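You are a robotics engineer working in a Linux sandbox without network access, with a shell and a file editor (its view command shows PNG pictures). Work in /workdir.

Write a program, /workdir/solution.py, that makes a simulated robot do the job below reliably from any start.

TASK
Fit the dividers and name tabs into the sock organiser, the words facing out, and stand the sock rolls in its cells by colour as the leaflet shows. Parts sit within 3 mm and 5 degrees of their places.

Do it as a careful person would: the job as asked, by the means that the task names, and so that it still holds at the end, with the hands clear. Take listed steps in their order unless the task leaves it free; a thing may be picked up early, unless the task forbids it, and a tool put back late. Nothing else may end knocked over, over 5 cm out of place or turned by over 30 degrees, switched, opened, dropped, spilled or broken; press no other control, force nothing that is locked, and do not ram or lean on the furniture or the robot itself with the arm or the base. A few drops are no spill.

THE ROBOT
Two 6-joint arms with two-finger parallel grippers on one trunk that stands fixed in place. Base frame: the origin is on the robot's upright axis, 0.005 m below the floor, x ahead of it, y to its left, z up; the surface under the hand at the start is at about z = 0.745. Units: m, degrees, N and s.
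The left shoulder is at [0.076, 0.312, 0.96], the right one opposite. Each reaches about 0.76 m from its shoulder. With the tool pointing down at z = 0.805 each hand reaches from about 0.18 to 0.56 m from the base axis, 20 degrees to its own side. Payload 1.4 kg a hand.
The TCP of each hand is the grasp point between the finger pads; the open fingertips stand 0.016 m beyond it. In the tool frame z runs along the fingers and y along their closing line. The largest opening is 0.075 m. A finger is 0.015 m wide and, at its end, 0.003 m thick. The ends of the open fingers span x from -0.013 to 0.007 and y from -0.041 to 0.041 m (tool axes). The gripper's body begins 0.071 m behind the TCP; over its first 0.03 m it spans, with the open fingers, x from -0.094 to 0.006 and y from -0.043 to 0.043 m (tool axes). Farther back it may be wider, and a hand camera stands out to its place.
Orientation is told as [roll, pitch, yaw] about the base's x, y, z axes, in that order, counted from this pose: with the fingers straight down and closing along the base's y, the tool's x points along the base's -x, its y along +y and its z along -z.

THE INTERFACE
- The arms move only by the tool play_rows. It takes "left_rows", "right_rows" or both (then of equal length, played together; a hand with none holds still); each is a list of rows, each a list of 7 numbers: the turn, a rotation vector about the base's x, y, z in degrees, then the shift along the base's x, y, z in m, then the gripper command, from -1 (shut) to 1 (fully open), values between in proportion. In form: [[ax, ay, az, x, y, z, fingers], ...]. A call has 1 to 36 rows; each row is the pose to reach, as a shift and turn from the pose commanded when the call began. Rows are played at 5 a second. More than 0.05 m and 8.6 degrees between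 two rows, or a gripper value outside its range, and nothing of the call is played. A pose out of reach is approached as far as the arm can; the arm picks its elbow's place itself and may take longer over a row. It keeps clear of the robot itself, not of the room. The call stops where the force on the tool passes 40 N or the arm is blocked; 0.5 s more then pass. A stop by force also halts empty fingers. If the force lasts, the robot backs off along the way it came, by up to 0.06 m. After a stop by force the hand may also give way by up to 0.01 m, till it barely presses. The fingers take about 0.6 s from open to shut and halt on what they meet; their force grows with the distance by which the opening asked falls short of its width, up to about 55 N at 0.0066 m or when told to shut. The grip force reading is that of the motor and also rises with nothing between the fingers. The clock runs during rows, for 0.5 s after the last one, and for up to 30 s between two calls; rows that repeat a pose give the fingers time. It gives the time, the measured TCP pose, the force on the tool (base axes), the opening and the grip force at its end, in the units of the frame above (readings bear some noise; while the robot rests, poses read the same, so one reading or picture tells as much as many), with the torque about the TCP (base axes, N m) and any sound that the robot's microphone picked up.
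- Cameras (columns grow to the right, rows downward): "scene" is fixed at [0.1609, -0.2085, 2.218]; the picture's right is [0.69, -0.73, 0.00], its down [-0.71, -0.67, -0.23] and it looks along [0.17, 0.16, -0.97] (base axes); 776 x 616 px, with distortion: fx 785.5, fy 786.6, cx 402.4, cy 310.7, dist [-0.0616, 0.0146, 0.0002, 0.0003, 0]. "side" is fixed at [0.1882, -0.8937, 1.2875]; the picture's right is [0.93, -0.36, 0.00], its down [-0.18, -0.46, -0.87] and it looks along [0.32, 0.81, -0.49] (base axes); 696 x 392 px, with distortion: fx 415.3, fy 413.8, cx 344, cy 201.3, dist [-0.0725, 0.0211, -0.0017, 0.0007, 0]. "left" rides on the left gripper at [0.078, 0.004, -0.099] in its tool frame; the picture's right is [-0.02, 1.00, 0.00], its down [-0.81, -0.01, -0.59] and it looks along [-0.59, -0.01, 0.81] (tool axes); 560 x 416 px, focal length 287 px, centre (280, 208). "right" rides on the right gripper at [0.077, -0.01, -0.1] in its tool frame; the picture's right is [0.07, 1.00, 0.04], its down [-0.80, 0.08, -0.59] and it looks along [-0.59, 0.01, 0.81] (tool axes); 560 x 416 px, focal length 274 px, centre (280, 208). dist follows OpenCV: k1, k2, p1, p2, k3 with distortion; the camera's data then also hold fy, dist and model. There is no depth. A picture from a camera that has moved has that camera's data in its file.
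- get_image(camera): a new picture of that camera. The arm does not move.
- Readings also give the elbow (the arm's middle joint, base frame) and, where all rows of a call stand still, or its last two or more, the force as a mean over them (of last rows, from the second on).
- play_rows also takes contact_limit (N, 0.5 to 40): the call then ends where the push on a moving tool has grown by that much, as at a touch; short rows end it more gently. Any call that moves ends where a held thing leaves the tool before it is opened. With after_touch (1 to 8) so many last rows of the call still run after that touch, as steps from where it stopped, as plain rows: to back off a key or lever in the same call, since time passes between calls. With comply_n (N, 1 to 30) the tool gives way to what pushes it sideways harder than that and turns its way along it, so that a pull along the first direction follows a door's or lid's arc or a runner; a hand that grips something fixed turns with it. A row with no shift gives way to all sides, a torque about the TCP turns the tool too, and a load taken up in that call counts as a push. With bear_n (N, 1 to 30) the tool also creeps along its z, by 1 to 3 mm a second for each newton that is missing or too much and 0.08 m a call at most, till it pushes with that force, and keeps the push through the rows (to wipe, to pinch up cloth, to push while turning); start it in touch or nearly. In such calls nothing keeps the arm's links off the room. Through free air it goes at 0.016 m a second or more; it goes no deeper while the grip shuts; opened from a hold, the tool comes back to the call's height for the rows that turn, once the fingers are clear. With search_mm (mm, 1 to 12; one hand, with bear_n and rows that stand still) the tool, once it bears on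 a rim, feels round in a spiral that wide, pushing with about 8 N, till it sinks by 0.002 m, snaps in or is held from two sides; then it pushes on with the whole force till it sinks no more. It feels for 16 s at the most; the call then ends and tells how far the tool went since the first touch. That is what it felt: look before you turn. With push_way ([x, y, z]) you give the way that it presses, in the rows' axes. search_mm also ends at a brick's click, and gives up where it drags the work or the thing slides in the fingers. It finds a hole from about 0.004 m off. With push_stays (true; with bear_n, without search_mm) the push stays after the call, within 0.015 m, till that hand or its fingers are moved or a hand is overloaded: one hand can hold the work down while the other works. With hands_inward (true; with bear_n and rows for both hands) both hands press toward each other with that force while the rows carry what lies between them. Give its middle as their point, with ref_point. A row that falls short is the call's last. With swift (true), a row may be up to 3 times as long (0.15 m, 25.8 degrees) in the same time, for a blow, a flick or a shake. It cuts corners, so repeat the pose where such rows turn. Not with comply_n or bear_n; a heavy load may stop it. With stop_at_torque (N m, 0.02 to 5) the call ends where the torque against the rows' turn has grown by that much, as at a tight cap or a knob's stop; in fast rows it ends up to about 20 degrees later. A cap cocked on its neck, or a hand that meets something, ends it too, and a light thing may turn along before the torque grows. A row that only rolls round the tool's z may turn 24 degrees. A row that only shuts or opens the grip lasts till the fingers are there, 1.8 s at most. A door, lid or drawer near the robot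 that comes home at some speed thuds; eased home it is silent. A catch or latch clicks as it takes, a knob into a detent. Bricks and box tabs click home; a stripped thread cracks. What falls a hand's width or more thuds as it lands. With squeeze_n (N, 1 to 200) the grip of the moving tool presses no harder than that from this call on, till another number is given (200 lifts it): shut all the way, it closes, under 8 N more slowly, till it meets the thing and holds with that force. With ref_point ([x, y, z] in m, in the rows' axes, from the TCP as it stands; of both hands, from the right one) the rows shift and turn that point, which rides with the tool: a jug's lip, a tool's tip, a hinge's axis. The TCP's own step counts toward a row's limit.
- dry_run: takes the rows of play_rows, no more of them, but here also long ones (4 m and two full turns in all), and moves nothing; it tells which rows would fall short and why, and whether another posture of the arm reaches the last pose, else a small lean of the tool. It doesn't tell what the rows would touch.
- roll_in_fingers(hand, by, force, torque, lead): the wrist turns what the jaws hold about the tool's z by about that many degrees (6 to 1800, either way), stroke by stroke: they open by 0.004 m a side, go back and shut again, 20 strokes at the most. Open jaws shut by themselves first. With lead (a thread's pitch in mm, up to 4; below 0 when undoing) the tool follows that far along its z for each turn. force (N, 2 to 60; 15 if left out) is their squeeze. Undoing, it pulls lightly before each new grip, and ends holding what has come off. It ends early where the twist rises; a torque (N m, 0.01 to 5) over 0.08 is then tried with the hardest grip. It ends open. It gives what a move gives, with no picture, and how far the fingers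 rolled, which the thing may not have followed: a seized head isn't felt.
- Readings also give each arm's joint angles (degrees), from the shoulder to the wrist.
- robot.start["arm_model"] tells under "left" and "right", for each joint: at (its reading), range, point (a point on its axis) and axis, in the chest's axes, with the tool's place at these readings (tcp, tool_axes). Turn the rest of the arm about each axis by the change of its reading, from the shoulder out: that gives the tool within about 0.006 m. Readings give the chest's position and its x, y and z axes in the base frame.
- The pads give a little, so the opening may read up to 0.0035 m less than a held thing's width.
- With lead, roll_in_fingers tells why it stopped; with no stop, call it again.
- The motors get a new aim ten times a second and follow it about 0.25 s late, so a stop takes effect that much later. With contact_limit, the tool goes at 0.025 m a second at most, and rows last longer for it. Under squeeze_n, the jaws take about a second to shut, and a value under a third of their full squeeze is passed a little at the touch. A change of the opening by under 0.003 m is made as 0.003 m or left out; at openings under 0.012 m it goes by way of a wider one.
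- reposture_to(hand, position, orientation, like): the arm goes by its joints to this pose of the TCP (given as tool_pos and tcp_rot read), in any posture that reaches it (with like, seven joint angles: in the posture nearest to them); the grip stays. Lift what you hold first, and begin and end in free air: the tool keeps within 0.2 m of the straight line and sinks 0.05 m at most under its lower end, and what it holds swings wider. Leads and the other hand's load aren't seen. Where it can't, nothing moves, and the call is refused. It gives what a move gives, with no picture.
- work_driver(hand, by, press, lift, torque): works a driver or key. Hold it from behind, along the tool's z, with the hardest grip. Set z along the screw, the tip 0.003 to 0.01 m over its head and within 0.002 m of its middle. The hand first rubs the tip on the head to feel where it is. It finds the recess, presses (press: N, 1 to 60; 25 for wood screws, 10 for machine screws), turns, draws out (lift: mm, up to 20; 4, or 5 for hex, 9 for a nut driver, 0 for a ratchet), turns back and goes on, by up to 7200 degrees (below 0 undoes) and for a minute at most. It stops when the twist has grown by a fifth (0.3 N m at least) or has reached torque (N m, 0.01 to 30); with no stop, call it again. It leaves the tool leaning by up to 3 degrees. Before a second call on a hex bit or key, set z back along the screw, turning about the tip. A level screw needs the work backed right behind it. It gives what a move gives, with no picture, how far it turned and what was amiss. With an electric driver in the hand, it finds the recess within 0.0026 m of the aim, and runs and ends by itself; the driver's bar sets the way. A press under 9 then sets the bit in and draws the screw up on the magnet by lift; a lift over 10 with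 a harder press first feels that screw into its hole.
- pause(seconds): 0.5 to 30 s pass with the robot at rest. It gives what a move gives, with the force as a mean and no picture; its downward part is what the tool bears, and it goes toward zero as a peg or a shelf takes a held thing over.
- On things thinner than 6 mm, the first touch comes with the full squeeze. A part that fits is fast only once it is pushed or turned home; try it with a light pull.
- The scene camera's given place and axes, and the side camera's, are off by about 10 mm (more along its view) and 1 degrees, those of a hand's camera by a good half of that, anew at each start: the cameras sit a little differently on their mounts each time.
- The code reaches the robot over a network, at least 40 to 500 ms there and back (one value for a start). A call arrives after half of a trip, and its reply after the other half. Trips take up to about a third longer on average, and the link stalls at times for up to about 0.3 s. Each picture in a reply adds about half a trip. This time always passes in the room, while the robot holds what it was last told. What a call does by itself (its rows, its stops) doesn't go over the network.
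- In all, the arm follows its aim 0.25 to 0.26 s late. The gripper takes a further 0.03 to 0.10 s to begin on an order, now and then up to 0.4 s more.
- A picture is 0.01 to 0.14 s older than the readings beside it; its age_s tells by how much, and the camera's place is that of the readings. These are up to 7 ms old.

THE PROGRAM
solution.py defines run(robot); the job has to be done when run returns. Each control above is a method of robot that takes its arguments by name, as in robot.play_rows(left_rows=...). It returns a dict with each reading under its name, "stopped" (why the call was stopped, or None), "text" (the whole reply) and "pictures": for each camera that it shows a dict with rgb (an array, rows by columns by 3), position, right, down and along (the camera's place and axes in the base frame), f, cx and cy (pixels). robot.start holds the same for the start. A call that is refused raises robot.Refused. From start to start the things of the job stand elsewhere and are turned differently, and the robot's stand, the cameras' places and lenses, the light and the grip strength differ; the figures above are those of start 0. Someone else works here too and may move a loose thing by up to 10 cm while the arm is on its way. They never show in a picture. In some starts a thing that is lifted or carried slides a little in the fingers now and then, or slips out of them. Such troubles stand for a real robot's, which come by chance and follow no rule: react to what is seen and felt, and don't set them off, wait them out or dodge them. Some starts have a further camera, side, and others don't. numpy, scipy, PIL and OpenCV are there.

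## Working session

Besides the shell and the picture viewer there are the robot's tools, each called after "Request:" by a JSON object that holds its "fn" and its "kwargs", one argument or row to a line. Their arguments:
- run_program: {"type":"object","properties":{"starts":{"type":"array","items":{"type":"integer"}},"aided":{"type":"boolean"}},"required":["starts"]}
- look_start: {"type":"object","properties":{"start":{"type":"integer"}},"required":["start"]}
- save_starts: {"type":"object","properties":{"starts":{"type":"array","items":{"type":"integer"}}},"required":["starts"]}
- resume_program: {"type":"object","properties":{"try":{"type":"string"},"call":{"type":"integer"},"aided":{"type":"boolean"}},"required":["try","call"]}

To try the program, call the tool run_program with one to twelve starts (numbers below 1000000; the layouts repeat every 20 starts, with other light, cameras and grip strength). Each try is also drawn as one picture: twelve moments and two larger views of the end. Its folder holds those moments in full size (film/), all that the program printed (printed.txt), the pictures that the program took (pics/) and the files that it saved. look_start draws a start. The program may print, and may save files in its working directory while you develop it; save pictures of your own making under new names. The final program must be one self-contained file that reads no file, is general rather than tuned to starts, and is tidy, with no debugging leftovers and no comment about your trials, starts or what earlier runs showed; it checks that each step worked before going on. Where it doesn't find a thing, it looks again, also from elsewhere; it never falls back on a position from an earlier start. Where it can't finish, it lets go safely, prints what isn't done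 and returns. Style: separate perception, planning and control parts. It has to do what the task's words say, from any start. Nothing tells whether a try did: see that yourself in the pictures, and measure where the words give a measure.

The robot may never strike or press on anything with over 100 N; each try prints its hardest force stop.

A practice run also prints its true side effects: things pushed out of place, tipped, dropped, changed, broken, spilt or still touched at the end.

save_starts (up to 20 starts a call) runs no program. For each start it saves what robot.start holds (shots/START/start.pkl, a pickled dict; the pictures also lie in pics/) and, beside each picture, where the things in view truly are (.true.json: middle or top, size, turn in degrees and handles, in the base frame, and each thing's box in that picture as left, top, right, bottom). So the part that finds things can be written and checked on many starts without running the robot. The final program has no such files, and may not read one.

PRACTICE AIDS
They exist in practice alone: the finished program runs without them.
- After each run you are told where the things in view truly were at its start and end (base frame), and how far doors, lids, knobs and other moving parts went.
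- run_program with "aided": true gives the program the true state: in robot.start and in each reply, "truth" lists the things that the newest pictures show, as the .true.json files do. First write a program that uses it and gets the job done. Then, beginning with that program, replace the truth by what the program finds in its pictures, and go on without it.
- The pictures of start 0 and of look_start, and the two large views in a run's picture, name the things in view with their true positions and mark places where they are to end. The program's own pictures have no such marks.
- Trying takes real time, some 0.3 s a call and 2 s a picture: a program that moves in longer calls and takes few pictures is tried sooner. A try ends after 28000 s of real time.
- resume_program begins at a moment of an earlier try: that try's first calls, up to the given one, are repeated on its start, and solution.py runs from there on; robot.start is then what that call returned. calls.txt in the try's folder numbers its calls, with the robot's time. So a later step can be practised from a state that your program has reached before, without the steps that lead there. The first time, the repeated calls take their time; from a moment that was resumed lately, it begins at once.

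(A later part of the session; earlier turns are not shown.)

```bash
cd /workdir && cat src/d_models.py src/e_fit.py
```

```text
PITCH = 67.0
ROW_GAPS = (-PITCH, 0.0, PITCH)
COLUMN_GAPS = (-PITCH / 2, PITCH / 2)
RACKS = (-165, -207, -249, -291, -333)
POSTS = ((-85, -390), (0, -390), (85, -390))


def tray_shape():
    pieces = [block((-158.6, 158.6), (-423.6, 423.6), (-6, 0))]
    for s in (-1, 1):
        pieces += [block((s * 158.6, s * 165), (-430, 430), (-6, 5)), block((-158.6, 158.6), (s * 423.6, s * 430), (-6, 5))]
        pieces += [block((x - 10, x + 10), (y + s * 3.7, y + s * 11.7), (0, 16)) for y in RACKS for x in (-40, 40)]
    return Shape(pieces + [block((x - 3.9, x + 3.9), (y - 20, y + 20), (0, 26)) for x, y in POSTS])


def organiser_shape():
    pieces = [block((-131.5, 131.5), (-98, 98), (0, 8))]
    for s in (-1, 1):
        pieces += [block((s * 131.5, s * 139.5), (-106, 106), (0, 52)), block((-131.5, 131.5), (s * 98, s * 106), (0, 52))]
        for k in (-1, 1):
            rib = [(k * 3, 8), (k * 7, 8), (k * 7, 51), (k * 5.7, 51), (k * 3, 45)]
            pieces += [prism([(x + a, z) for a, z in rib], 1, (s * 93.2, s * 98)) for x in ROW_GAPS]
            pieces += [prism([(y + a, z) for a, z in rib], 0, (s * 126.7, s * 131.5)) for y in COLUMN_GAPS]
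    return Shape(pieces)


def divider_shape(length, notches, opening):
    """A board along x whose notches open upward (1) or downward (-1)."""
    def panel(a, b, way):
        outline = [(a, 0), (b, 0), (b, 19.5), (b - 2.5, 22), (a + 2.5, 22), (a, 19.5)]
        return prism([(x, z * way) for x, z in outline], 1, (-2.5, 2.5))

    ends = [-length / 2] + [x + s * 3 for x in notches for s in (-1, 1)] + [length / 2]
    return Shape([panel(ends[0], ends[-1], -opening)] + [panel(a, b, opening) for a, b in zip(ends[::2], ends[1::2])])


TRAY = tray_shape()
ORGANISER = organiser_shape()
SHORT_DIVIDER = divider_shape(193, COLUMN_GAPS, 1)
LONG_DIVIDER = divider_shape(260, ROW_GAPS, -1)


def finger_shape(side):
    """A finger in the tool's axes with its pad at y = 0; only the lines of its outline are looked for."""
    sections = [(13.5, -3.9, 6.7, 1.6), (11, -6.9, 7.6, 2.0), (0, -18.8, 7.4, 4.3), (-10, -26.7, 7.0, 6.0),
                (-25, -39.0, 7.9, 10.8), (-42, -52.6, 7.8, 18.1), (-70, -80, 14, 26)]
    rings = np.array([[(x, side * y, z) for x in (back, front) for y in (0.2 - z * 0.039, thick)]
                      for z, back, front, thick in sections]) * MM
    lines = [rings[k:k + 2, corner] for k in range(5) for corner in (0, 3)] + [rings[0, [0, 2]], rings[0, [2, 3]]]
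    return Shape([rings[k:k + 2].reshape(-1, 3) for k in range(6)], lines)


WIDEST = 0.075
FINGERS = {side: finger_shape(side) for side in (-1, 1)}
PALM = Shape([block((-94, 14), (-48, 48), (-101, -66)), lathe([(31, -101), (31, -205)], 12) - 44 * MM * X])
LENS = Shape([block((-13, 13), (-13, 13), (-24, 2))])


def hand_parts(tool, opening):
    return [Thing("finger", FINGERS[s], tool @ pose(Y * s * opening / 2)) for s in (-1, 1)] + [Thing("palm", PALM, tool)]


def arm_parts(frames, camera):
    """Rough bodies of an arm's links and of its camera, from the frames of its joints."""
    def limb(a, b, radius):
        ball = unit(np.array([p for p in itertools.product((-1, 0, 1), repeat=3) if any(p)])) * radius
        return np.concatenate([a + ball, b + ball])

    at = [f[:3, 3] for f in frames]
    limbs = [limb(at[0] - 0.05 * Z, at[1], 0.05), limb(at[1], at[2], 0.05), limb(at[2], apply(frames[2], (0.06, 0, 0.06)), 0.05),
             limb(apply(frames[2], (0.06, 0, 0.06)), at[3], 0.042), limb(at[3], apply(frames[3], (0.07, 0, -0.074)), 0.048),
             limb(apply(frames[6], (-0.03, 0, -0.13)), camera[:3, 3], 0.007)]
    return [Thing("arm", Shape(limbs, smooth=True), pose()), Thing("camera", LENS, camera)]


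class View:
    """One picture, with its camera's lens and pose and the parts of the robot that may stand in its way."""

    DIRECTIONS = 12

    def __init__(self, picture):
        self.rgb = np.ascontiguousarray(picture["rgb"], dtype=np.uint8)
        self.size = np.array(self.rgb.shape[1::-1])
        self.focal = np.array([picture["f"], picture.get("fy", picture["f"])], float)
        self.centre = np.array([picture["cx"], picture["cy"]]) - 0.5
        self.dist = np.array(picture.get("dist", np.zeros(5)), float)
        axes = np.array([picture["right"], picture["down"], picture["along"]]).T
        self.told = pose(picture["position"], rot(rotvec(axes)))
        self.pose = self.told
        self.blocked = np.zeros(self.rgb.shape[:2], np.uint8)
        self.tones = cv2.GaussianBlur(np.sqrt(self.rgb.astype(np.float32) + 20) * 24, (0, 0), 0.7)
        steps = np.linalg.norm(self.tones[::3, 2:] - self.tones[::3, :-2], axis=2) / 2
        self.grain = max(float(np.median(steps)), 0.6)
        self._edge_maps = None

    def pixels(self, local):
        """Picture places of points given in the camera's axes."""
        depth = np.maximum(local[..., 2], 0.01)
        x, y = local[..., 0] / depth, local[..., 1] / depth
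        if self.dist.any():
            k1, k2, p1, p2, k3 = self.dist
            r = np.minimum(x * x + y * y, 2.0)
            scale = 1 + r * (k1 + r * (k2 + r * k3))
            x, y = (x * scale + 2 * p1 * x * y + p2 * (r + 2 * x * x),
                    y * scale + 2 * p2 * x * y + p1 * (r + 2 * y * y))
        return np.stack([x, y], axis=-1) * self.focal + self.centre

    def project(self, points):
        return self.pixels(apply(inv(self.pose), points))

    def onto(self, pixels, height):
        """Where the rays through pixels meet a level plane."""
        lens = np.array([[self.focal[0], 0, self.centre[0]], [0, self.focal[1], self.centre[1]], [0, 0, 1]])
        flat = cv2.undistortPoints(np.array(pixels, float).reshape(-1, 1, 2), lens, self.dist)[:, 0]
        rays = np.c_[flat, np.ones(len(flat))] @ self.pose[:3, :3].T
        return self.pose[:3, 3] + rays * ((height - self.pose[2, 3]) / np.minimum(rays[:, 2], -1e-3))[:, None]

    def shows(self, pixels, border=3):
        inside = np.all((pixels >= border) & (pixels <= self.size - 1 - border), axis=-1)
        at = np.clip(np.rint(pixels), 0, self.size - 1).astype(int)
        return inside & (self.blocked[at[..., 1], at[..., 0]] == 0)

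    def sample(self, image, pixels):
        flat = pixels.reshape(len(pixels), -1, 2).astype(np.float32)
        values = cv2.remap(image, flat, None, cv2.INTER_LINEAR, borderMode=cv2.BORDER_REPLICATE)
        return values.reshape(pixels.shape[:-1] + image.shape[2:])

    def silhouette(self, things, grow=0):
        mask = np.zeros(self.rgb.shape[:2], np.uint8)
        for thing in things:
            for piece in thing.shape.pieces:
                local = apply(inv(self.pose) @ thing.pose, piece)
                if local[:, 2].max() > 0.02:
                    corners = np.rint(np.clip(self.pixels(local), -4000, 4000) * 8).astype(np.int32)
                    cv2.fillConvexPoly(mask, cv2.convexHull(corners), 1, shift=3)
        return cv2.dilate(mask, disc(grow)) if grow else mask

    def edge_maps(self):
        """For each direction of a normal, every pixel's distance to the nearest such edge."""
        if self._edge_maps is None:
            smooth = cv2.GaussianBlur(self.tones, (0, 0), 0.7)
            gx, gy = (cv2.Sobel(smooth, cv2.CV_32F, *order) / 8 for order in ((1, 0), (0, 1)))
            xx, xy, yy = (gx * gx).sum(axis=2), (gx * gy).sum(axis=2), (gy * gy).sum(axis=2)
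            angle, strength = np.arctan2(2 * xy, xx - yy) / 2, np.sqrt(xx + yy) / self.grain * 50
            edges = cv2.Canny((strength * np.cos(angle)).astype(np.int16), (strength * np.sin(angle)).astype(np.int16),
                              90, 170, L2gradient=True) > 0
            bins = np.rint(angle / np.pi * self.DIRECTIONS * 2).astype(int)
            self._edge_maps = np.array([
                cv2.distanceTransform((~edges | ((bins - 2 * k + 2) % (2 * self.DIRECTIONS) > 4)).astype(np.uint8),
                                      cv2.DIST_L2, 3) for k in range(self.DIRECTIONS)])
        return self._edge_maps


def disc(radius):
    return cv2.getStructuringElement(cv2.MORPH_ELLIPSE, (2 * radius + 1, 2 * radius + 1))


def outline_points(view, thing, spacing):
    """Points and tangents along the outline of a smooth thing, in its own axes."""
    corners = thing.shape.corners
    flat = view.project(apply(thing.pose, corners))
    ring = cv2.convexHull(flat.astype(np.float32), returnPoints=False)[:, 0]
    ring = np.append(ring, ring[0])
    run = np.r_[0, np.cumsum(np.linalg.norm(np.diff(flat[ring], axis=0), axis=1))]
    at = np.linspace(0, run[-1], int(np.clip(run[-1] / spacing, 8, 400)), endpoint=False)
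    points = np.stack([np.interp(at, run, corners[ring, k]) for k in range(3)], axis=1)
    return points, unit(np.diff(corners[ring], axis=0))[np.searchsorted(run, at, side="right") - 1]


class Sighting:
    """The edges of one thing that one view should show, and the picture's edges found beside them."""

    def __init__(self, view, thing, others, spacing=3.0):
        self.view, self.thing = view, thing
        shape = thing.shape
        self.points, self.tangents = outline_points(view, thing, spacing) if shape.smooth else (shape.points, shape.tangents)
        local, pixels, along = self.seen_from(inv(view.pose) @ thing.pose)
        keep = view.shows(pixels) & (local[:, 2] > 0.03)
        if not shape.smooth:
            keep &= shape.ranks < np.linalg.norm(along, axis=1) / spacing
        index = np.flatnonzero(keep)
        for other in dict.fromkeys([thing, *others]):
            if len(index) and not (other is thing and shape.smooth):
                extent = view.project(apply(other.pose, other.shape.corners))
                behind = np.all((pixels[index] > extent.min(axis=0) - 2) & (pixels[index] < extent.max(axis=0) + 2), axis=1)
                if behind.any():
                    back = inv(other.pose)
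                    behind[behind] = other.shape.hides(apply(back, view.pose[:3, 3]),
                                                       apply(back @ thing.pose, self.points[index[behind]]))
                    index = index[~behind]
        self.index, self.points, self.tangents = index, self.points[index], self.tangents[index]

    def __len__(self):
        return len(self.points)

    def seen_from(self, relative, every=1):
        """Camera points, pixels and the edges' run in the picture, for one or many poses of the thing in the camera."""
        turn = np.swapaxes(relative[..., :3, :3], -1, -2)
        local = self.points[::every] @ turn + relative[..., None, :3, 3]
        pixels = self.view.pixels(local)
        return local, pixels, self.view.pixels(local + self.tangents[::every] @ turn * Shape.SPACING) - pixels

    def agreement(self, relative, blur, most=160):
        """How well (0 to 1) the edges lie on like edges of the picture, for each of many poses."""
        _, pixels, along = self.seen_from(relative, len(self) // most + 1)
        bins = np.rint(np.arctan2(along[..., 0], -along[..., 1]) / np.pi * View.DIRECTIONS).astype(int) % View.DIRECTIONS
        at = np.clip(np.rint(pixels), 0, self.view.size - 1).astype(int)
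        near = 1 / (1 + (self.view.edge_maps()[bins, at[..., 1], at[..., 0]] / blur) ** 2)
        return np.where(self.view.shows(pixels), near, 0.3).mean(axis=-1)

    def measure(self, radius):
        """Finds the strongest steps of colour across each edge point."""
        view = self.view
        _, self.origins, along = self.seen_from(inv(view.pose) @ self.thing.pose)
        along = unit(along)
        self.normals = along[:, ::-1] * (1, -1)
        offsets = np.arange(-radius - 1.5, radius + 1.6, 0.5)
        line = self.origins[:, None] + offsets[:, None] * self.normals[:, None]
        profile = sum(view.sample(view.tones, line + k * along[:, None]) for k in (-1.3, 0, 1.3)) / 3
        step = np.linalg.norm(profile[:, 3:] - profile[:, :-3], axis=2) / 1.5 / view.grain
        before, here, after = step[:, :-2], step[:, 1:-1], step[:, 2:]
        peaks = np.where((here >= before) & (here > after) & (here > 1.6), here, 0)
        places = offsets[2:-3] + 0.25 + 0.25 * (before - after) / np.minimum(before - 2 * here + after, -1e-6)
        best = np.argsort(-peaks, axis=1)[:, :3]
        self.offsets = np.take_along_axis(places, best, axis=1)
        strength = np.take_along_axis(peaks, best, axis=1)
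        self.quality = strength ** 2 / (strength ** 2 + 16)

    def residuals(self, spread):
        """Pixel misses, their weights, and how they change with the camera's pose and with the thing's."""
        relative = inv(self.view.pose) @ self.thing.pose
        local = apply(relative, self.points)
        misses = ((self.view.pixels(local) - self.origins) * self.normals).sum(axis=1)[:, None] - self.offsets
        weights = self.quality / (1 + (misses / spread) ** 2) ** 2
        pick = np.arange(len(self)), weights.argmax(axis=1)
        across = self.normals * self.view.focal / local[:, 2:]
        pull = np.c_[across, -(across * local[:, :2]).sum(axis=1) / local[:, 2]]
        own = pull @ relative[:3, :3]
        return misses[pick], weights[pick], -np.c_[pull, np.cross(local, pull)], np.c_[own, np.cross(self.points, own)]


def spread(x, y, z, about_x, about_y, about_z):
    """A pose's covariance in its own axes, from deviations in millimetres and degrees."""
    return np.diag(np.square([x * MM, y * MM, z * MM, about_x * DEG, about_y * DEG, about_z * DEG]))


@dataclass
class Fit:
    covariance: dict
    matches: dict

    def support(self, subject=None):
        """The share of the expected edge points that were found, and their number."""
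        weights = np.concatenate([[0.0]] + [w for pair, w in self.matches.items() if subject is None or subject in pair])
        return weights.mean(), weights.sum()


def refine(priors, pairs, scenery, radii=(4, 2, 1.5), spacing=3.0):
    """Moves the views and things in priors ({subject: (mean pose, covariance)}) till the edges of the pairs fit."""
    slots = {subject: slice(6 * k, 6 * k + 6) for k, subject in enumerate(priors)}
    size = 6 * len(slots)
    for radius in radii:
        sightings = [s for s in (Sighting(view, thing, scenery, spacing) for view, thing in pairs) if len(s)]
        for s in sightings:
            s.measure(radius)
        for width in np.array([1, 0.8, 0.6, 0.5, 0.5]) * radius + 0.25:
            normal, slope, matches = np.zeros((size, size)), np.zeros(size), {}
            for subject, (mean, covariance) in priors.items():
                weight = np.linalg.inv(covariance)
                normal[slots[subject], slots[subject]] = weight
                slope[slots[subject]] = weight @ between(mean, subject.pose)
            for s in sightings:
                misses, weights, *changes = s.residuals(width)
                matches[s.view, s.thing] = weights
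                jacobian = np.zeros((len(s), size))
                for subject, change in zip((s.view, s.thing), changes):
                    if subject in slots:
                        jacobian[:, slots[subject]] = change
                weighted = jacobian.T * weights / width ** 2
                normal += weighted @ jacobian
                slope += weighted @ misses
            step = -np.linalg.solve(normal, slope)
            for subject, slot in slots.items():
                subject.pose = nudged(subject.pose, step[slot])
    covariance = np.linalg.inv(normal)
    return Fit({subject: covariance[slot, slot] for subject, slot in slots.items()}, matches)


def search(subject, guesses, jitter, sightings, blurs, keep=4):
    """The few best of many guessed poses of a view or thing, improved by shaking them ever less."""
    rng = np.random.default_rng(len(guesses))
    root = np.linalg.cholesky(jitter)
    sightings = [s for s in sightings if len(s)]
    total = sum(map(len, sightings))

    def score(poses, blur):
        return sum((len(s) * s.agreement(inv(poses) @ s.thing.pose if s.view is subject else inv(s.view.pose) @ poses,
                                         blur, 1 + 200 * len(s) // total) for s in sightings), np.zeros(poses.shape[:-2]))

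    scores = np.concatenate([score(guesses[k:k + 1000], blurs[0]) for k in range(0, len(guesses), 1000)])
    best = guesses[np.argsort(-scores)[:10 * keep]]
    for blur, count in zip(blurs, np.geomspace(8 * keep, keep, len(blurs)).round().astype(int)):
        for _ in range(2):
            steps = rng.normal(size=(len(best), 24, 6)) @ root.T * blur / blurs[0]
            steps[:, 0] = 0
            brood = nudged(best[:, None], steps)
            scores = score(brood, blur)
            best = brood[np.arange(len(best)), scores.argmax(axis=1)]
        best = best[np.argsort(-scores.max(axis=1))[:count]]
    return best
```

```bash
cd /workdir && cat src/f_find.py src/g_calib.py src/k_arm.py lib0.py lib1.py ba.py
```

```text
def locate_scene_camera(view, tray, organiser):
    """Finds the tray in a fixed camera's picture and sets that camera's pose in the tray's frame."""
    told = view.told
    usual = level(0.45, 0.02, 0.745, 0)
    view.pose = inv(usual) @ told
    things = [tray, organiser]
    sightings = [Sighting(view, thing, things, 4) for thing in things]
    grid = np.array(list(itertools.product(np.arange(-0.16, 0.16, 0.008), np.arange(-0.2, 0.2, 0.008), np.arange(-15, 16, 1.5) * DEG)))
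    places = usual @ pose(np.c_[grid[:, :2], np.zeros(len(grid))], rot(grid[:, 2:] * Z))
    whole = Thing("tray", Shape(TRAY.pieces + ORGANISER.pieces), usual)
    view.pose = told
    results = []
    for place in search(whole, places, spread(3, 3, 8, 0.1, 0.1, 0.5), [Sighting(view, whole, [], 4)], (4, 2.5, 1.5)):
        view.pose = mean = inv(place) @ told
        fit = refine({view: (mean, spread(25, 25, 25, 1, 1, 1))}, [(view, thing) for thing in things], things, (4, 2.5, 1.5, 1), 2)
        results.append((fit.support()[0], view.pose))
    support, view.pose = max(results, key=lambda r: r[0])
    return support


class Calibration:
    """Learns from located pictures where an arm's tool and camera truly are, in the tray's frame.

    Its unknowns: the robot's place, the camera's seat, and each joint's zero, sag under weight and play.
    """

    BASE, SEAT, ZERO, SAG, PLAY = (slice(6 * k, 6 * k + 6) for k in range(5))
    MASSES = (0.0, 1.5, 1.0, 0.5, 0.4, 0.7)
    USUAL = np.r_[np.zeros(18), 0, 0.02, 0.05, 0.5, 0.5, 0, -0.13, -0.01, 0, 0, -0.04, -0.02] * DEG
    DOUBT = np.r_[np.array([15, 15, 15]) * MM, np.array([0.04, 0.04, 1.5]) * DEG,
                  np.array([4, 4, 9]) * MM, np.array([0.45, 0.45, 0.45]) * DEG,
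                  np.array([0.8, 0.8, 1.2, 1.7, 0.8, 1.5, 0.01, 0.06, 0.15, 0.3, 0.4, 0.01]) * DEG,
                  np.array([0.05, 0.02, 0.02, 0.03, 0.04, 0.03]) * DEG]
    SCATTER = spread(0.3, 0.3, 0.3, 0.07, 0.07, 0.07)

    def __init__(self, kinematics, base, seat):
        self.kinematics, self.first_base, self.first_seat = kinematics, base, seat
        self.values, self.covariance = self.USUAL.copy(), np.diag(self.DOUBT ** 2)
        self.pictures, self.seats = [], []

    @property
    def base(self):
        return nudged(self.first_base, self.values[self.BASE])

    @property
    def seat(self):
        """The camera's pose in the tool's frame."""
        return nudged(self.first_seat, self.values[self.SEAT])

    def _loads(self, q):
        frames = self.kinematics.frames(q)
        middles = [(a[..., :3, 3] + b[..., :3, 3]) / 2 for a, b in zip(frames, frames[1:])]
        middles[5] = frames[5][..., :3, 3] - 0.08 * frames[5][..., :3, 2]
        loads = []
        for j, axis in enumerate(Kinematics.AXES):
            lever = sum(m * (c - frames[j][..., :3, 3]) for m, c in zip(self.MASSES[j:], middles[j:]))
            loads.append((np.cross(lever, -9.81 * Z) * (frames[j][..., :3, :3] @ axis)).sum(axis=-1))
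        return np.stack(loads, axis=-1)

    def _tool(self, values, q, play):
        true = q + values[..., self.ZERO] + values[..., self.SAG] * self._loads(q) + values[..., self.PLAY] * play
        return nudged(self.first_base, values[..., self.BASE]) @ self.kinematics.forward(true)

    def _cameras(self, q, play):
        """The camera's poses at readings q, and their change with each unknown."""
        values = (self.values + np.vstack([0 * self.DOUBT, np.diag(self.DOUBT) * 0.01]))[:, None]
        cameras = self._tool(values, q, play) @ nudged(self.first_seat, values[..., self.SEAT])
        return cameras[0], np.moveaxis(between(cameras[0], cameras[1:]), 0, -1) / (self.DOUBT * 0.01)

    def tool(self, q, play=0.0):
        return self._tool(self.values, q, play)

    def camera(self, q, play):
        """The camera's expected pose and its covariance."""
        (camera,), (change,) = self._cameras(q[None], play)
        return camera, change @ self.covariance @ change.T + self.SCATTER

    def joints(self, tools):
        """The readings at which the tool truly has these poses, and the room left to the arm's limits."""
        true, reached = self.kinematics.inverse(inv(self.base) @ tools)
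        q = true - self.values[self.ZERO] - self.values[self.SAG] * self._loads(true)
        return q, np.where(reached, self.kinematics.room(q), -1.0)

    def learn_picture(self, q, play, camera, covariance):
        self.pictures.append((q, play, camera, np.linalg.inv(covariance + self.SCATTER)))
        self._solve()

    def learn_seat(self, seat, covariance):
        self.seats.append((between(self.first_seat, seat), np.linalg.inv(covariance)))
        self._solve()

    def _solve(self):
        for turn in range(3):
            normal = np.diag(self.DOUBT ** -2.0)
            slope = normal @ (self.USUAL - self.values)
            for step, weight in self.seats:
                normal[self.SEAT, self.SEAT] += weight
                slope[self.SEAT] += weight @ (step - self.values[self.SEAT])
            if self.pictures:
                q, play, seen, weights = map(np.array, zip(*self.pictures))
                cameras, changes = self._cameras(q, play)
                misses = between(cameras, seen)
                if turn:
                    weights = weights / (1 + np.einsum("ni,nij,nj->n", misses, weights, misses) / 25)[:, None, None]
                weighted = np.swapaxes(changes, 1, 2) @ weights
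                normal += (weighted @ changes).sum(axis=0)
                slope += np.einsum("nij,nj->i", weighted, misses)
            self.covariance = np.linalg.inv(normal)
            self.values = self.values + self.covariance @ slope


# =============================================================================
# Control: the arms
# =============================================================================

class Setback(Exception):
    """A step didn't go as planned; the job looks again and makes a new plan."""


class Arm:
    """Moves one arm by its joints' readings and tells where its tool truly is."""

    ROWS_PER_CALL = 36
    SLACK = 0.15 * DEG

    def __init__(self, robot, side):
        self.robot, self.side, self.reply = robot, side, robot.start
        self.kinematics = Kinematics(robot.start, side)
        self.calibration = None
        self.q = self.aim = self.kinematics.inverse(self.read_tool)[0]
        self.play = np.zeros(6)
        self.grip = self.opening

    def __str__(self):
        return f"{self.side} hand"

    def reading(self, name):
        return self.reply[f"{self.side}_{name}"]

    @property
    def read_tool(self):
        turn = Rotation.from_euler("xyz", self.reading("tcp_rot"), degrees=True).as_matrix()
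        return pose(self.reading("tool_pos"), turn @ TOOL_DOWN)

    @property
    def tool(self):
        return self.calibration.tool(self.q, self.play)

    @property
    def opening(self):
        return self.reading("width")

    def _note(self, reply):
        self.reply = reply
        coarse = self.kinematics.from_reading(self.reading("joint angles"))
        tools = self.kinematics.forward(coarse + np.vstack([np.zeros(6), np.eye(6)]) * 0.1 * DEG)
        scale = np.repeat([0.1 * MM, 0.1 * DEG], 3)
        change = (between(tools[0], tools[1:]) / scale).T
        fine = np.linalg.solve(change.T @ change + 0.3 * np.eye(6), change.T @ (between(tools[0], self.read_tool) / scale))
        q = coarse + fine * 0.1 * DEG
        self.q, self.play = q, np.clip(self.play + (q - self.q) / self.SLACK, -1, 1)

    def send(self, aims, **options):
        """Plays one row for each joint vector; gives the reason if the call was stopped."""
        aims = np.atleast_2d(aims)
        for first in range(0, len(aims), self.ROWS_PER_CALL):
            batch = aims[first:first + self.ROWS_PER_CALL]
            start, tools = self.kinematics.forward(self.aim), self.kinematics.forward(batch)
            rows = np.c_[rotvec(tools[:, :3, :3] @ start[:3, :3].T) / DEG, tools[:, :3, 3] - start[:3, 3],
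                         np.full(len(batch), np.clip(2 * self.grip / WIDEST - 1, -1, 1))]
            self._note(self.robot.play_rows(**{f"{self.side}_rows": rows.tolist()}, **options))
            self.aim = batch[-1]
            if self.reply["stopped"]:
                self.aim = self.q
                return self.reply["stopped"]
        return None

    def paced(self, way, step=0.03, turn=7 * DEG):
        """Joint vectors along a way, so close together that the tool keeps to these steps."""
        way = np.vstack([self.aim, way])
        fine = np.concatenate([np.linspace(a, b, 40, endpoint=False) for a, b in zip(way, way[1:])] + [way[-1:]])
        tools = self.kinematics.forward(fine)
        distances, angles = gap(tools[:-1], tools[1:])
        joints = np.abs(np.diff(fine, axis=0)).max(axis=1)
        clock = np.r_[0, np.cumsum(np.max([distances / step, angles / turn, joints / turn], axis=0) + 1e-9)]
        ticks = np.linspace(0, clock[-1], int(np.ceil(clock[-1])) + 1)[1:]
        return np.stack([np.interp(ticks, clock, joint) for joint in fine.T], axis=1)


import pickle,json,numpy as np,cv2,os
def st(i): return pickle.load(open(f'shots/{i}/start.pkl','rb'))
def truth(i):
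    out={}
    for c in ['scene','side','left','right']:
        p=f'shots/{i}/pics/000_{c}.true.json'
        if os.path.exists(p):
            for t in json.load(open(p))['things']:
                out[(t['name'],tuple(t.get('centre',t.get('top'))))]=t
    return list(out.values())
def save(n,rgb): cv2.imwrite('v/'+n,cv2.cvtColor(rgb,cv2.COLOR_RGB2BGR))
def grid(ims,n=2):
    ims=list(ims)
    h=max(i.shape[0] for i in ims);w=max(i.shape[1] for i in ims)
    ims=[cv2.copyMakeBorder(np.ascontiguousarray(i),0,h-i.shape[0],0,w-i.shape[1],cv2.BORDER_CONSTANT) for i in ims]
    while len(ims)%n: ims.append(np.zeros_like(ims[0]))
    return np.vstack([np.hstack(ims[i:i+n]) for i in range(0,len(ims),n)])
def up(im,k): return cv2.resize(im,None,fx=k,fy=k,interpolation=cv2.INTER_CUBIC if k>1 else cv2.INTER_AREA)
def runlog(r):
    import glob
    return pickle.load(open(glob.glob(f'runs/{r}*log.pkl' if r.endswith('/') else f'runs/{r}*/log.pkl')[0],'rb'))
np.set_printoptions(precision=4,suppress=True,linewidth=170)
def camR(p):
    from scipy.spatial.transform import Rotation as Rot
    return Rot.from_matrix(np.array([p['right'],p['down'],p['along']]).T).as_matrix()
def proj(p,X):
    c=(np.asarray(X,float)-p['position'])@camR(p); x=c[...,0]/c[...,2]; y=c[...,1]/c[...,2]
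    if 'dist' in p:
        k1,k2,p1,p2,k3=p['dist']; r=x*x+y*y; d=1+k1*r+k2*r*r
        x,y=x*d+2*p1*x*y+p2*(r+2*x*x),y*d+p1*(r+2*y*y)+2*p2*x*y
    return np.stack([p['f']*x+p['cx'],p.get('fy',p['f'])*y+p['cy']],-1)
def org(i):
    t=[t for t in truth(i) if t['name']=='sock organiser'][0]
    a=np.radians(t['yaw']+90); R=np.array([[np.cos(a),-np.sin(a),0],[np.sin(a),np.cos(a),0],[0,0,1]])
    return np.array([*t['centre'][:2],t['foot_top_z'][0]]),R
def rd(r,s):
    from scipy.spatial.transform import Rotation
    T=np.eye(4);T[:3,3]=r[s+'_tool_pos'];T[:3,:3]=Rotation.from_euler('xyz',r[s+'_tcp_rot'],degrees=True).as_matrix()@np.diag([-1.,1,-1]);return T
from lib0 import *
from sol import *
import time
def draw(v,things,scen=None,k=2,col=(0,255,0),sp=3):
    im=up(v.rgb,k)
    b=cv2.resize(v.blocked,im.shape[1::-1],interpolation=cv2.INTER_NEAREST);im[cv2.morphologyEx(b,cv2.MORPH_GRADIENT,np.ones((2,2)))>0]=(255,0,255)
    for t in things:
        s=Sighting(v,t,scen if scen is not None else things,sp)
        for x,y in (v.project(apply(t.pose,s.points))+.5)*k-.5: cv2.circle(im,(int(round(x)),int(round(y))),1 if k>=2 else 0,col,-1)
    return im
def true_world(i):
    o,R=org(i);W=pose(o,R)
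    th=[Thing('tray',TRAY,pose()),Thing('organiser',ORGANISER,pose())]
    for t in truth(i):
        if 'div' in t['name']: th.append(Thing(t['name'],SHORT_DIVIDER if 'short' in t['name'] else LONG_DIVIDER,inv(W)@level(*t['centre'],t['yaw']*DEG)))
    return W,th
def mmdeg(d): return (np.asarray(d)/np.r_[MM,MM,MM,DEG,DEG,DEG]).round(2)
from lib1 import *
def dpoints(fn,P,names):
    """shape and d(points)/d(param mm)"""
    pcs=fn(P);sh=Shape(pcs);ab=[];off=0
    for pc in pcs:
        for l in Shape._creases(ConvexHull(pc)): ab.append([off+np.linalg.norm(pc-x,axis=1).argmin() for x in l])
        off+=len(pc)
    ab=np.array(ab)[sh.owners];C=sh.corners
    t=(np.linalg.norm(sh.points-C[ab[:,0]],axis=1)/np.linalg.norm(C[ab[:,1]]-C[ab[:,0]],axis=1))[:,None]
    D=[]
    for n in names:
        d=(np.concatenate(fn({**P,n:P[n]+0.01}))-C)/0.01;D.append(d[ab[:,0]]*(1-t)+d[ab[:,1]]*t)
    sh.D=np.stack(D,-1);return sh
def ba_step(priors,pairs,scen,npar,radius,width,psig=3.):
    slots={s:slice(npar+6*k,npar+6*k+6) for k,s in enumerate(priors)};n=npar+6*len(slots)
    H=np.zeros((n,n));g=np.zeros(n);H[:npar,:npar]=np.eye(npar)/psig**2;E=[];Wt=[]
    for s,(m,c) in priors.items():
        w=np.linalg.inv(c);H[slots[s],slots[s]]=w;g[slots[s]]=w@between(m,s.pose)
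    for v,t in pairs:
        s=Sighting(v,t,scen[v],3)
        if not len(s): continue
        s.measure(radius);e,w,Jv,Jt=s.residuals(width);E.append(e);Wt.append(w)
        J=[];ix=[]
        if hasattr(t.shape,'D'): J.append(np.einsum('ni,nip->np',Jt[:,:3],t.shape.D[s.index]));ix+=list(range(npar))
        for u,Ju in((getattr(v,'owner',v),Jv),(t,Jt)):
            if u in slots: J.append(Ju);ix+=list(range(n))[slots[u]]
        if not J: continue
        J=np.hstack(J);H[np.ix_(ix,ix)]+=(J.T*w)@J/width**2;g[ix]+=(J.T*w)@e/width**2
    d=-np.linalg.solve(H,g)
    for s,sl in slots.items(): s.pose=nudged(s.pose,d[sl])
    E=np.concatenate(E);Wt=np.concatenate(Wt)
    return d[:npar],np.sqrt(np.diag(np.linalg.inv(H))[:npar]),Wt.mean(),np.sqrt((E*E*Wt).sum()/Wt.sum())
```

```bash
cd /workdir && cat ex_base.py ex2.py ex3.py t4.py t9.py t10.py; ls runs runs/004_start1; cat shots/0/pics/000_scene.true.json | head -c 3000
```

```text
import time,pickle,cv2
np.set_printoptions(precision=4,suppress=True,linewidth=160)
class Rob:
    def __init__(s,robot):
        s.r=robot; s.last=robot.start; s.grip={'left':1.,'right':1.}; s.log=[]
    def pose(s,h): return np.array(s.last[h+'_tool_pos']),rpy(*s.last[h+'_tcp_rot'])
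    def rel(s,h,dp,dr=np.zeros(3),grip=None,step=0.03,hold=0,**kw):
        if grip is not None: s.grip[h]=grip
        dp=np.array(dp,float);dr=np.array(dr,float)
        n=max(1,int(np.ceil(max(np.linalg.norm(dp)/step,np.degrees(np.linalg.norm(dr))/6))))
        rows=[[*(np.degrees(dr)*k/n).tolist(),*(dp*k/n).tolist(),s.grip[h]] for k in range(1,n+1)]
        rows+=[rows[-1]]*hold
        s.last=s.r.play_rows(**{h+'_rows':rows},**kw); return s.last
    def goto(s,h,p,R,it=1,**kw):
        for _ in range(it):
            p0,Rr=s.pose(h); r=s.rel(h,np.array(p)-p0,logm(R@Rr.T),**kw)
            p0,Rr=s.pose(h); print(h,'err',(p0-p)*1000,np.degrees(logm(Rr@R.T)),r['stopped'],r[h+'_force'],list(r['pictures']))
        return r
    def shot(s,cam,name):
        r=s.r.get_image(camera=cam); s.log.append((name,cam,r,{k:v for k,v in s.last.items() if k!='pictures'})); return r
    def save(s): pickle.dump(s.log,open('log.pkl','wb'))
import pickle
class A:
    def __init__(s,robot,side,log):
        s.r=robot;s.side=side;s.k=Kinematics(robot.start,side);s.last=robot.start;s.cmd=s.read();s.grip=1.;s.log=log
    def read(s): return pose(s.last[s.side+'_tool_pos'],Rotation.from_euler('xyz',s.last[s.side+'_tcp_rot'],degrees=True).as_matrix()@TOOL_DOWN)
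    def play(s,Ts,**kw):
        for i in range(0,len(Ts),36):
            rows=[[*np.degrees(rotvec(T[:3,:3]@s.cmd[:3,:3].T)).tolist(),*(T[:3,3]-s.cmd[:3,3]).tolist(),s.grip] for T in Ts[i:i+36]]
            s.last=s.r.play_rows(**{s.side+'_rows':rows},**kw); s.cmd=Ts[i:i+36][-1]
            s.log.append(('move',s.side,s.cmd,{k:v for k,v in s.last.items() if k not in('pictures','truth')}))
            if s.last['stopped']: print(s.last['stopped'])
    def path(s,T):
        q0,_=s.k.inverse(s.cmd);q1,_=s.k.inverse(T)
        for n in range(1,200):
            Ts=s.k.forward(q0+np.linspace(0,1,n+1)[:,None]*(q1-q0)); d,a=gap(Ts[:-1],Ts[1:])
            if d.max()<0.03 and a.max()<7*DEG: return Ts[1:]
    def shot(s,cam=None):
        cam=cam or s.side
        r=s.r.get_image(camera=cam); s.log.append(('pic',cam,r['pictures'][cam],{k:v for k,v in s.last.items() if k not in('pictures','truth')}))
def run(robot):
    log=[('start',None,None,robot.start)]
    rng=np.random.default_rng(int(robot.start['left_tool_pos'][0]*1e4))
    o=np.array([t for t in robot.start['truth'] if t['name']=='sock organiser'][0]['centre'])
    arms={s:A(robot,s,log) for s in('left','right')}
    park={s:pose((0.2,sg*0.52,0.98),rot(Z*sg*50*DEG)@TOOL_DOWN) for s,sg in(('left',1),('right',-1))}
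    for s,a in arms.items(): a.play(a.path(park[s]))
    a.shot('scene')
    for s,a in arms.items():
        n=0
        while n<22:
            R=rot(np.r_[rng.normal(size=2)*0.35,0])@rot(Z*rng.uniform(-2.5,2.5))@TOOL_DOWN
            aim=o+np.r_[rng.uniform(-.06,.06,2),0]+(Y*(-0.22 if s=='right' else 0.1) if n>=16 else 0)
            c=aim-R@unit(np.array([-0.38,0,0.92]))*rng.uniform(0.18,0.34)
            T=pose(c-R@[0.078,0,-0.1],R)
            if a.k.inverse(T)[1]<6*DEG or R[2,2]>-0.7: continue
            Ts=a.path(T)
            if Ts[:,2,3].min()<o[2]+0.085 or a.k.inverse(Ts)[1].min()<2*DEG: continue
            a.grip=[1.,1.,0.,-1.][n%4]
            a.play(np.concatenate([Ts,Ts[-1:],Ts[-1:]])); a.shot(); n+=1
            if n in(3,9) and 'side' in robot.start['pictures']: a.shot('side'); a.shot('scene')
            if n==5:
                for d in [X,X,X,X,-X,-X,-X,-X,Y,Y,Y,Y,-Y,-Y,-Y,-Y,Z,Z,Z,Z,-Z,-Z,-Z,-Z]:
                    a.play(shifted(a.cmd,d*0.0015)[None])
        a.play(a.path(shifted(a.cmd,Z*0.0)));a.play(a.path(park[s]))
    pickle.dump(log,open('log.pkl','wb'))
np.set_printoptions(precision=2,suppress=True,linewidth=170,floatmode='fixed')
def run(robot):
    a=Arm(robot,'right');k=a.kinematics
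    T=pose((0.47,-0.05,0.89),rot(X*10*DEG)@rot(Z*90*DEG)@TOOL_DOWN);q=k.inverse(T)[0]
    def show(n,q=q): print(n,(a.q-q)/DEG,(a.read_tool-k.forward(q))[:3,3]/MM)
    a.send(a.paced(q));show('arrive')
    for _ in range(3): a.send([q]*3);show('hold')
    d=np.array([1,1,-1,1,1,1])*DEG
    for sg in(1,-1):
      for n,back in((1,1.5),(3,1.5),(8,1.5),(3,3)):
        for r in range(3):
            a.send([q-sg*back*d]*3+list(np.linspace(q-sg*back*d,q,n+1)[1:])+[q]);show(f'appr {sg} {n} {back}')
    for per in(1,2):
      for sg in(1,-1,1):
        a.send([q+sg*d*A*(-1)**i for i,A in enumerate(np.linspace(1.2,0.1,32//per)) for _ in range(per)]+[q]);show(f'dither {per} {sg}')
    for sg in(1,-1):
      for A in(.2,.3,.4,.5,.6,.7,.8,1.,1.2):
        q0=a.q.copy();a.send([q0]*2);q0=a.q.copy();a.send([q0+sg*A*d]*2);show(f'step {sg*A:4}',q0)
      for A in(.3,.4,.5,.6,.7,.8,1.,1.2,1.5):
        q0=a.q.copy();a.send([q0]*2);q0=a.q.copy();a.send([q0+sg*A*d,q0]);show(f'pulse {sg*A:4}',q0)
    for v in(2,5,10):
        a.send(a.paced(k.inverse(shifted(T,Z*.06))[0],.01));
        for z in(.04,.02,0):
            qq=k.inverse(shifted(T,Z*z))[0];a.send(a.paced(qq,v*MM));show(f'down {v}',qq)
    a.grip=0.02;a.send([a.aim]);print(a.reply['text'])
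    a._note(robot.reposture_to(hand='right',position=a.reading('tool_pos'),orientation=a.reading('tcp_rot'),like=a.reading('joint angles')));show('repost');print(a.reply['t'])
from lib1 import *
out={}
for i in (1,4,7,11):
    W,th=true_world(i);res=[];t0=time.time()
    for k,c,p,r in runlog(f'004_start{i}/'):
        if k!='pic' or c not in('left','right'): continue
        v=View(p);v.blocked=v.silhouette(hand_parts(rd(r,c),r[c+'_width']),14);v.pose=p0=inv(W)@v.pose
        cov=spread(10,10,10,3,3,3);rng=np.random.default_rng(0)
        S=[Sighting(v,t,th,6) for t in th]
        cands=search(v,nudged(p0,rng.multivariate_normal(np.zeros(6),cov,4000)),spread(3,3,4,.7,.7,1),S,(6,4,2.5),3)
        best=[]
        for g in cands:
            v.pose=g;f=refine({v:(p0,cov)},[(v,t) for t in th],th,(6,3,1.5),5);best.append((f.support()[0],v.pose))
        sc,v.pose=max(best,key=lambda b:b[0]);res.append((c,p,r,v.pose,sc))
        if i==4 and c=='right': print(c,round(sc,2),mmdeg(between(p0,v.pose)),round(v.grain,2))
    print(i,time.time()-t0,np.array([r[-1] for r in res]).round(2));out[i]=res
pickle.dump(out,open('v/cal.pkl','wb'))
from ba import *
from t7 import D
Shape.SPACING=.25*MM;S=pickle.load(open('v/seats.pkl','rb'))
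P={'tz':15}
ZS=[None,11,0,-10,-25,-42]
for k,(xf,xb,yo) in enumerate([(4,-4.5,1.3),(6.5,-8,1.8),(7,-17,3.5),(8,-25,5.8),(9,-37,10),(11,-50,15)]):
    P.update({f'xb{k}':xb,f'yo{k}':yo,f'xo{k}':xf})
P.update(y0=0.1,yz=1.4)
def fing(P,s):
    L=[]
    for k,z in enumerate([P['tz']]+ZS[1:]):
        yi=P['y0']-P['yz']*z/40
        L.append([(P[f'xo{k}'],s*yi,z),(P[f'xb{k}'],s*yi,z),(P[f'xo{k}'],s*P[f'yo{k}'],z),(P[f'xb{k}'],s*P[f'yo{k}'],z)])
    return [np.array(a+b)*MM for a,b in zip(L,L[1:])]
class V2(View):
    pose=property(lambda s:s.owner.pose,lambda s,v:None)
priors={};pairs=[];scen={};fs=[];VV=[]
for (i,s),(seat,cov) in S.items():
    o=Thing('cam',None,seat);priors[o]=(seat,cov/10)
    for c,p,r,_,_ in [x for x in D[i] if x[0]==s][:12]:
        v=V2(p);v.owner=o;h=hand_parts(pose(),r[c+'_width'])[:2];h[0].s=-1;h[1].s=1;fs+=h;scen[v]=h;pairs+=[(v,t) for t in h];VV.append(v)
        v.blocked=v.silhouette([Thing('p',Shape([block((-94,14),(-70,70),(-100,-66))]),pose())])
names=list(P)
for rad,w in[(7,4),(6,3),(5,3),(5,2.5),(4,2),(4,1.5),(3,1.5),(3,1),(2,1),(2,1),(2,.8),(2,.8),(2,.8)]:
    sh={s:dpoints(lambda P:fing(P,s),P,names) for s in(-1,1)}
    for g,s in sh.items():
        q=s.points/MM;inner=g*q[:,1]<P['y0']-P['yz']*q[:,2]/40+.1;front=q[:,0]>0
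        s.ranks[(q[:,2]<P['tz']-.1)&((abs(s.tangents[:,2])<.1)|(inner==front))]=99
    for t in fs: t.shape=sh[t.s]
    d,sg,sup,rms=ba_step(priors,pairs,scen,len(names),rad,w,.3)
    for n,x in zip(names,d): P[n]+=x
print(sup,rms)
print({n:(round(float(P[n]),2)) for n,s in zip(names,sg)})
for o,(m,c) in priors.items(): print(mmdeg(between(pose(),m@inv(o.pose))))
save('a.png',grid([draw(VV[k],scen[VV[k]],k=2)[300:640,130:930] for k in(1,14,63,76)]))
from lib1 import *
for i in range(20):
    d=st(i);W,th=true_world(i);v=View(d['pictures']['scene']);t0=time.time()
    parts=[]
    for s in('left','right'):
        k=Kinematics(d,s);F=k.frames(k.from_reading(d[s+'_joint angles']));parts+=hand_parts(F[-1],.075)+arm_parts(F,View(d['pictures'][s]).told)
    v.blocked=v.silhouette(parts,14)
    sup=locate_scene_camera(v,*th[:2]);We=v.told@inv(v.pose)
    print(i,round(sup,2),mmdeg(between(W,We)),round(time.time()-t0,1),round(v.grain,1))
    if i in(1,5): globals()['im%d'%i]=draw(v,th,k=1)
save('a.png',grid([im1,im5]))
runs:
002_start1
003_start0
004_start1
004_start11
004_start4
004_start7
005_start4

runs/004_start1:
calls.txt
film
film.png
log.pkl
pics
printed.txt
solution.py
{"time_s": 0.0, "things": [{"name": "sock organiser", "centre": [0.494, -0.01, 0.777], "size": [0.212, 0.279, 0.052], "yaw": -96.0, "tilt": 0, "foot_top_z": [0.751, 0.803], "box": [348, 202, 536, 376]}, {"name": "short divider", "centre": [0.477, -0.191, 0.773], "size": [0.193, 0.005, 0.044], "yaw": 172.0, "tilt": 0, "foot_top_z": [0.751, 0.795], "box": [467, 329, 550, 399]}, {"name": "short divider", "centre": [0.472, -0.216, 0.773], "size": [0.193, 0.005, 0.044], "yaw": 174.0, "tilt": 0, "foot_top_z": [0.751, 0.795], "box": [476, 338, 557, 411]}, {"name": "short divider", "centre": [0.468, -0.258, 0.773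], "size": [0.193, 0.005, 0.044], "yaw": 174.0, "tilt": 0, "foot_top_z": [0.751, 0.795], "box": [492, 355, 573, 428]}, {"name": "long divider", "centre": [0.457, -0.316, 0.773], "size": [0.26, 0.005, 0.044], "yaw": 174.0, "tilt": 0, "foot_top_z": [0.751, 0.795], "box": [498, 368, 606, 467]}, {"name": "long divider", "centre": [0.458, -0.341, 0.773], "size": [0.26, 0.005, 0.044], "yaw": 174.0, "tilt": 0, "foot_top_z": [0.751, 0.795], "box": [509, 377, 618, 476]}, {"name": "yellow name tab", "centre": [0.476, -0.379, 0.76], "size": [0.036, 0.015, 0.028], "yaw": 125.0, "tilt": 31, "foot_top_z": [0.744, 0.776], "box": [573, 425, 596, 442]}, {"name": "orange name tab", "centre": [0.513, -0.466, 0.752], "size": [0.036, 0.015, 0.028], "yaw": 131.0, "tilt": 90, "foot_top_z": [0.745, 0.76], "box": [622, 443, 644, 459]}, {"name": "green name tab", "centre": [0.318, -0.434, 0.76], "size": [0.036, 0.015, 0.028], "yaw": -137.0, "tilt": 103, "foot_top_z": [0.745, 0.775], "box": [546, 508, 560, 532]}, {"name": "yellow sock roll", "centre": [0.496, 0.238, 0.782], "size": [0.051, 0.051, 0.062], "yaw": -129.0, "tilt": 0, "foot_top_z": [0.751, 0.813], "box": [333, 190, 360, 224]}, {"name": "yellow sock roll", "centre": [0.65, 0.223, 0.782], "size": [0.051, 0.051, 0.062], "yaw": -21.0, "tilt": 0, "foot_top_z": [0.751, 0.813], "box": [393, 140, 419, 174]}, {"name": "blue sock roll", "centre": [0.753, 0.133, 0.776], "size": [0.051, 0.051, 0.062], "yaw": -50.0, "tilt": 0, "foot_top_z": [0.745, 0.807], "box": [461, 134, 489, 168]}, {"name": "blue sock roll", "centre": [0.552, 0.347, 0.782], "size": [0.051, 0.051, 0.062], "yaw": 170.0, "tilt": 0, "foot_top_z": [0.751, 0.813], "box": [312, 135, 340, 169]}, {"name": "white sock roll", "centre": [0.556, 0.137, 0.782], "size": [0.051, 0.051, 0.062],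 "yaw": 81.0, "tilt": 0, "foot_top_z": [0.751, 0.813], "box": [393, 202, 419, 235]}, {"name": "white sock roll", "centre": [0.728, 0.255, 0.776], "size": [0.051, 0.051, 0.062], "yaw": 84.0, "tilt": 0, "foot_top_z": [0.745, 0.807], "box": [408, 104, 434, 139]}, {"name": "red sock roll", "centre": [0.575, 0.244, 0.782], "size": [0.051, 0.051, 0.062], "yaw": 92.0, "tilt": 0, "foot_top_z": [0.751, 0.813], "box": [358, 159, 385, 193]}]}
```

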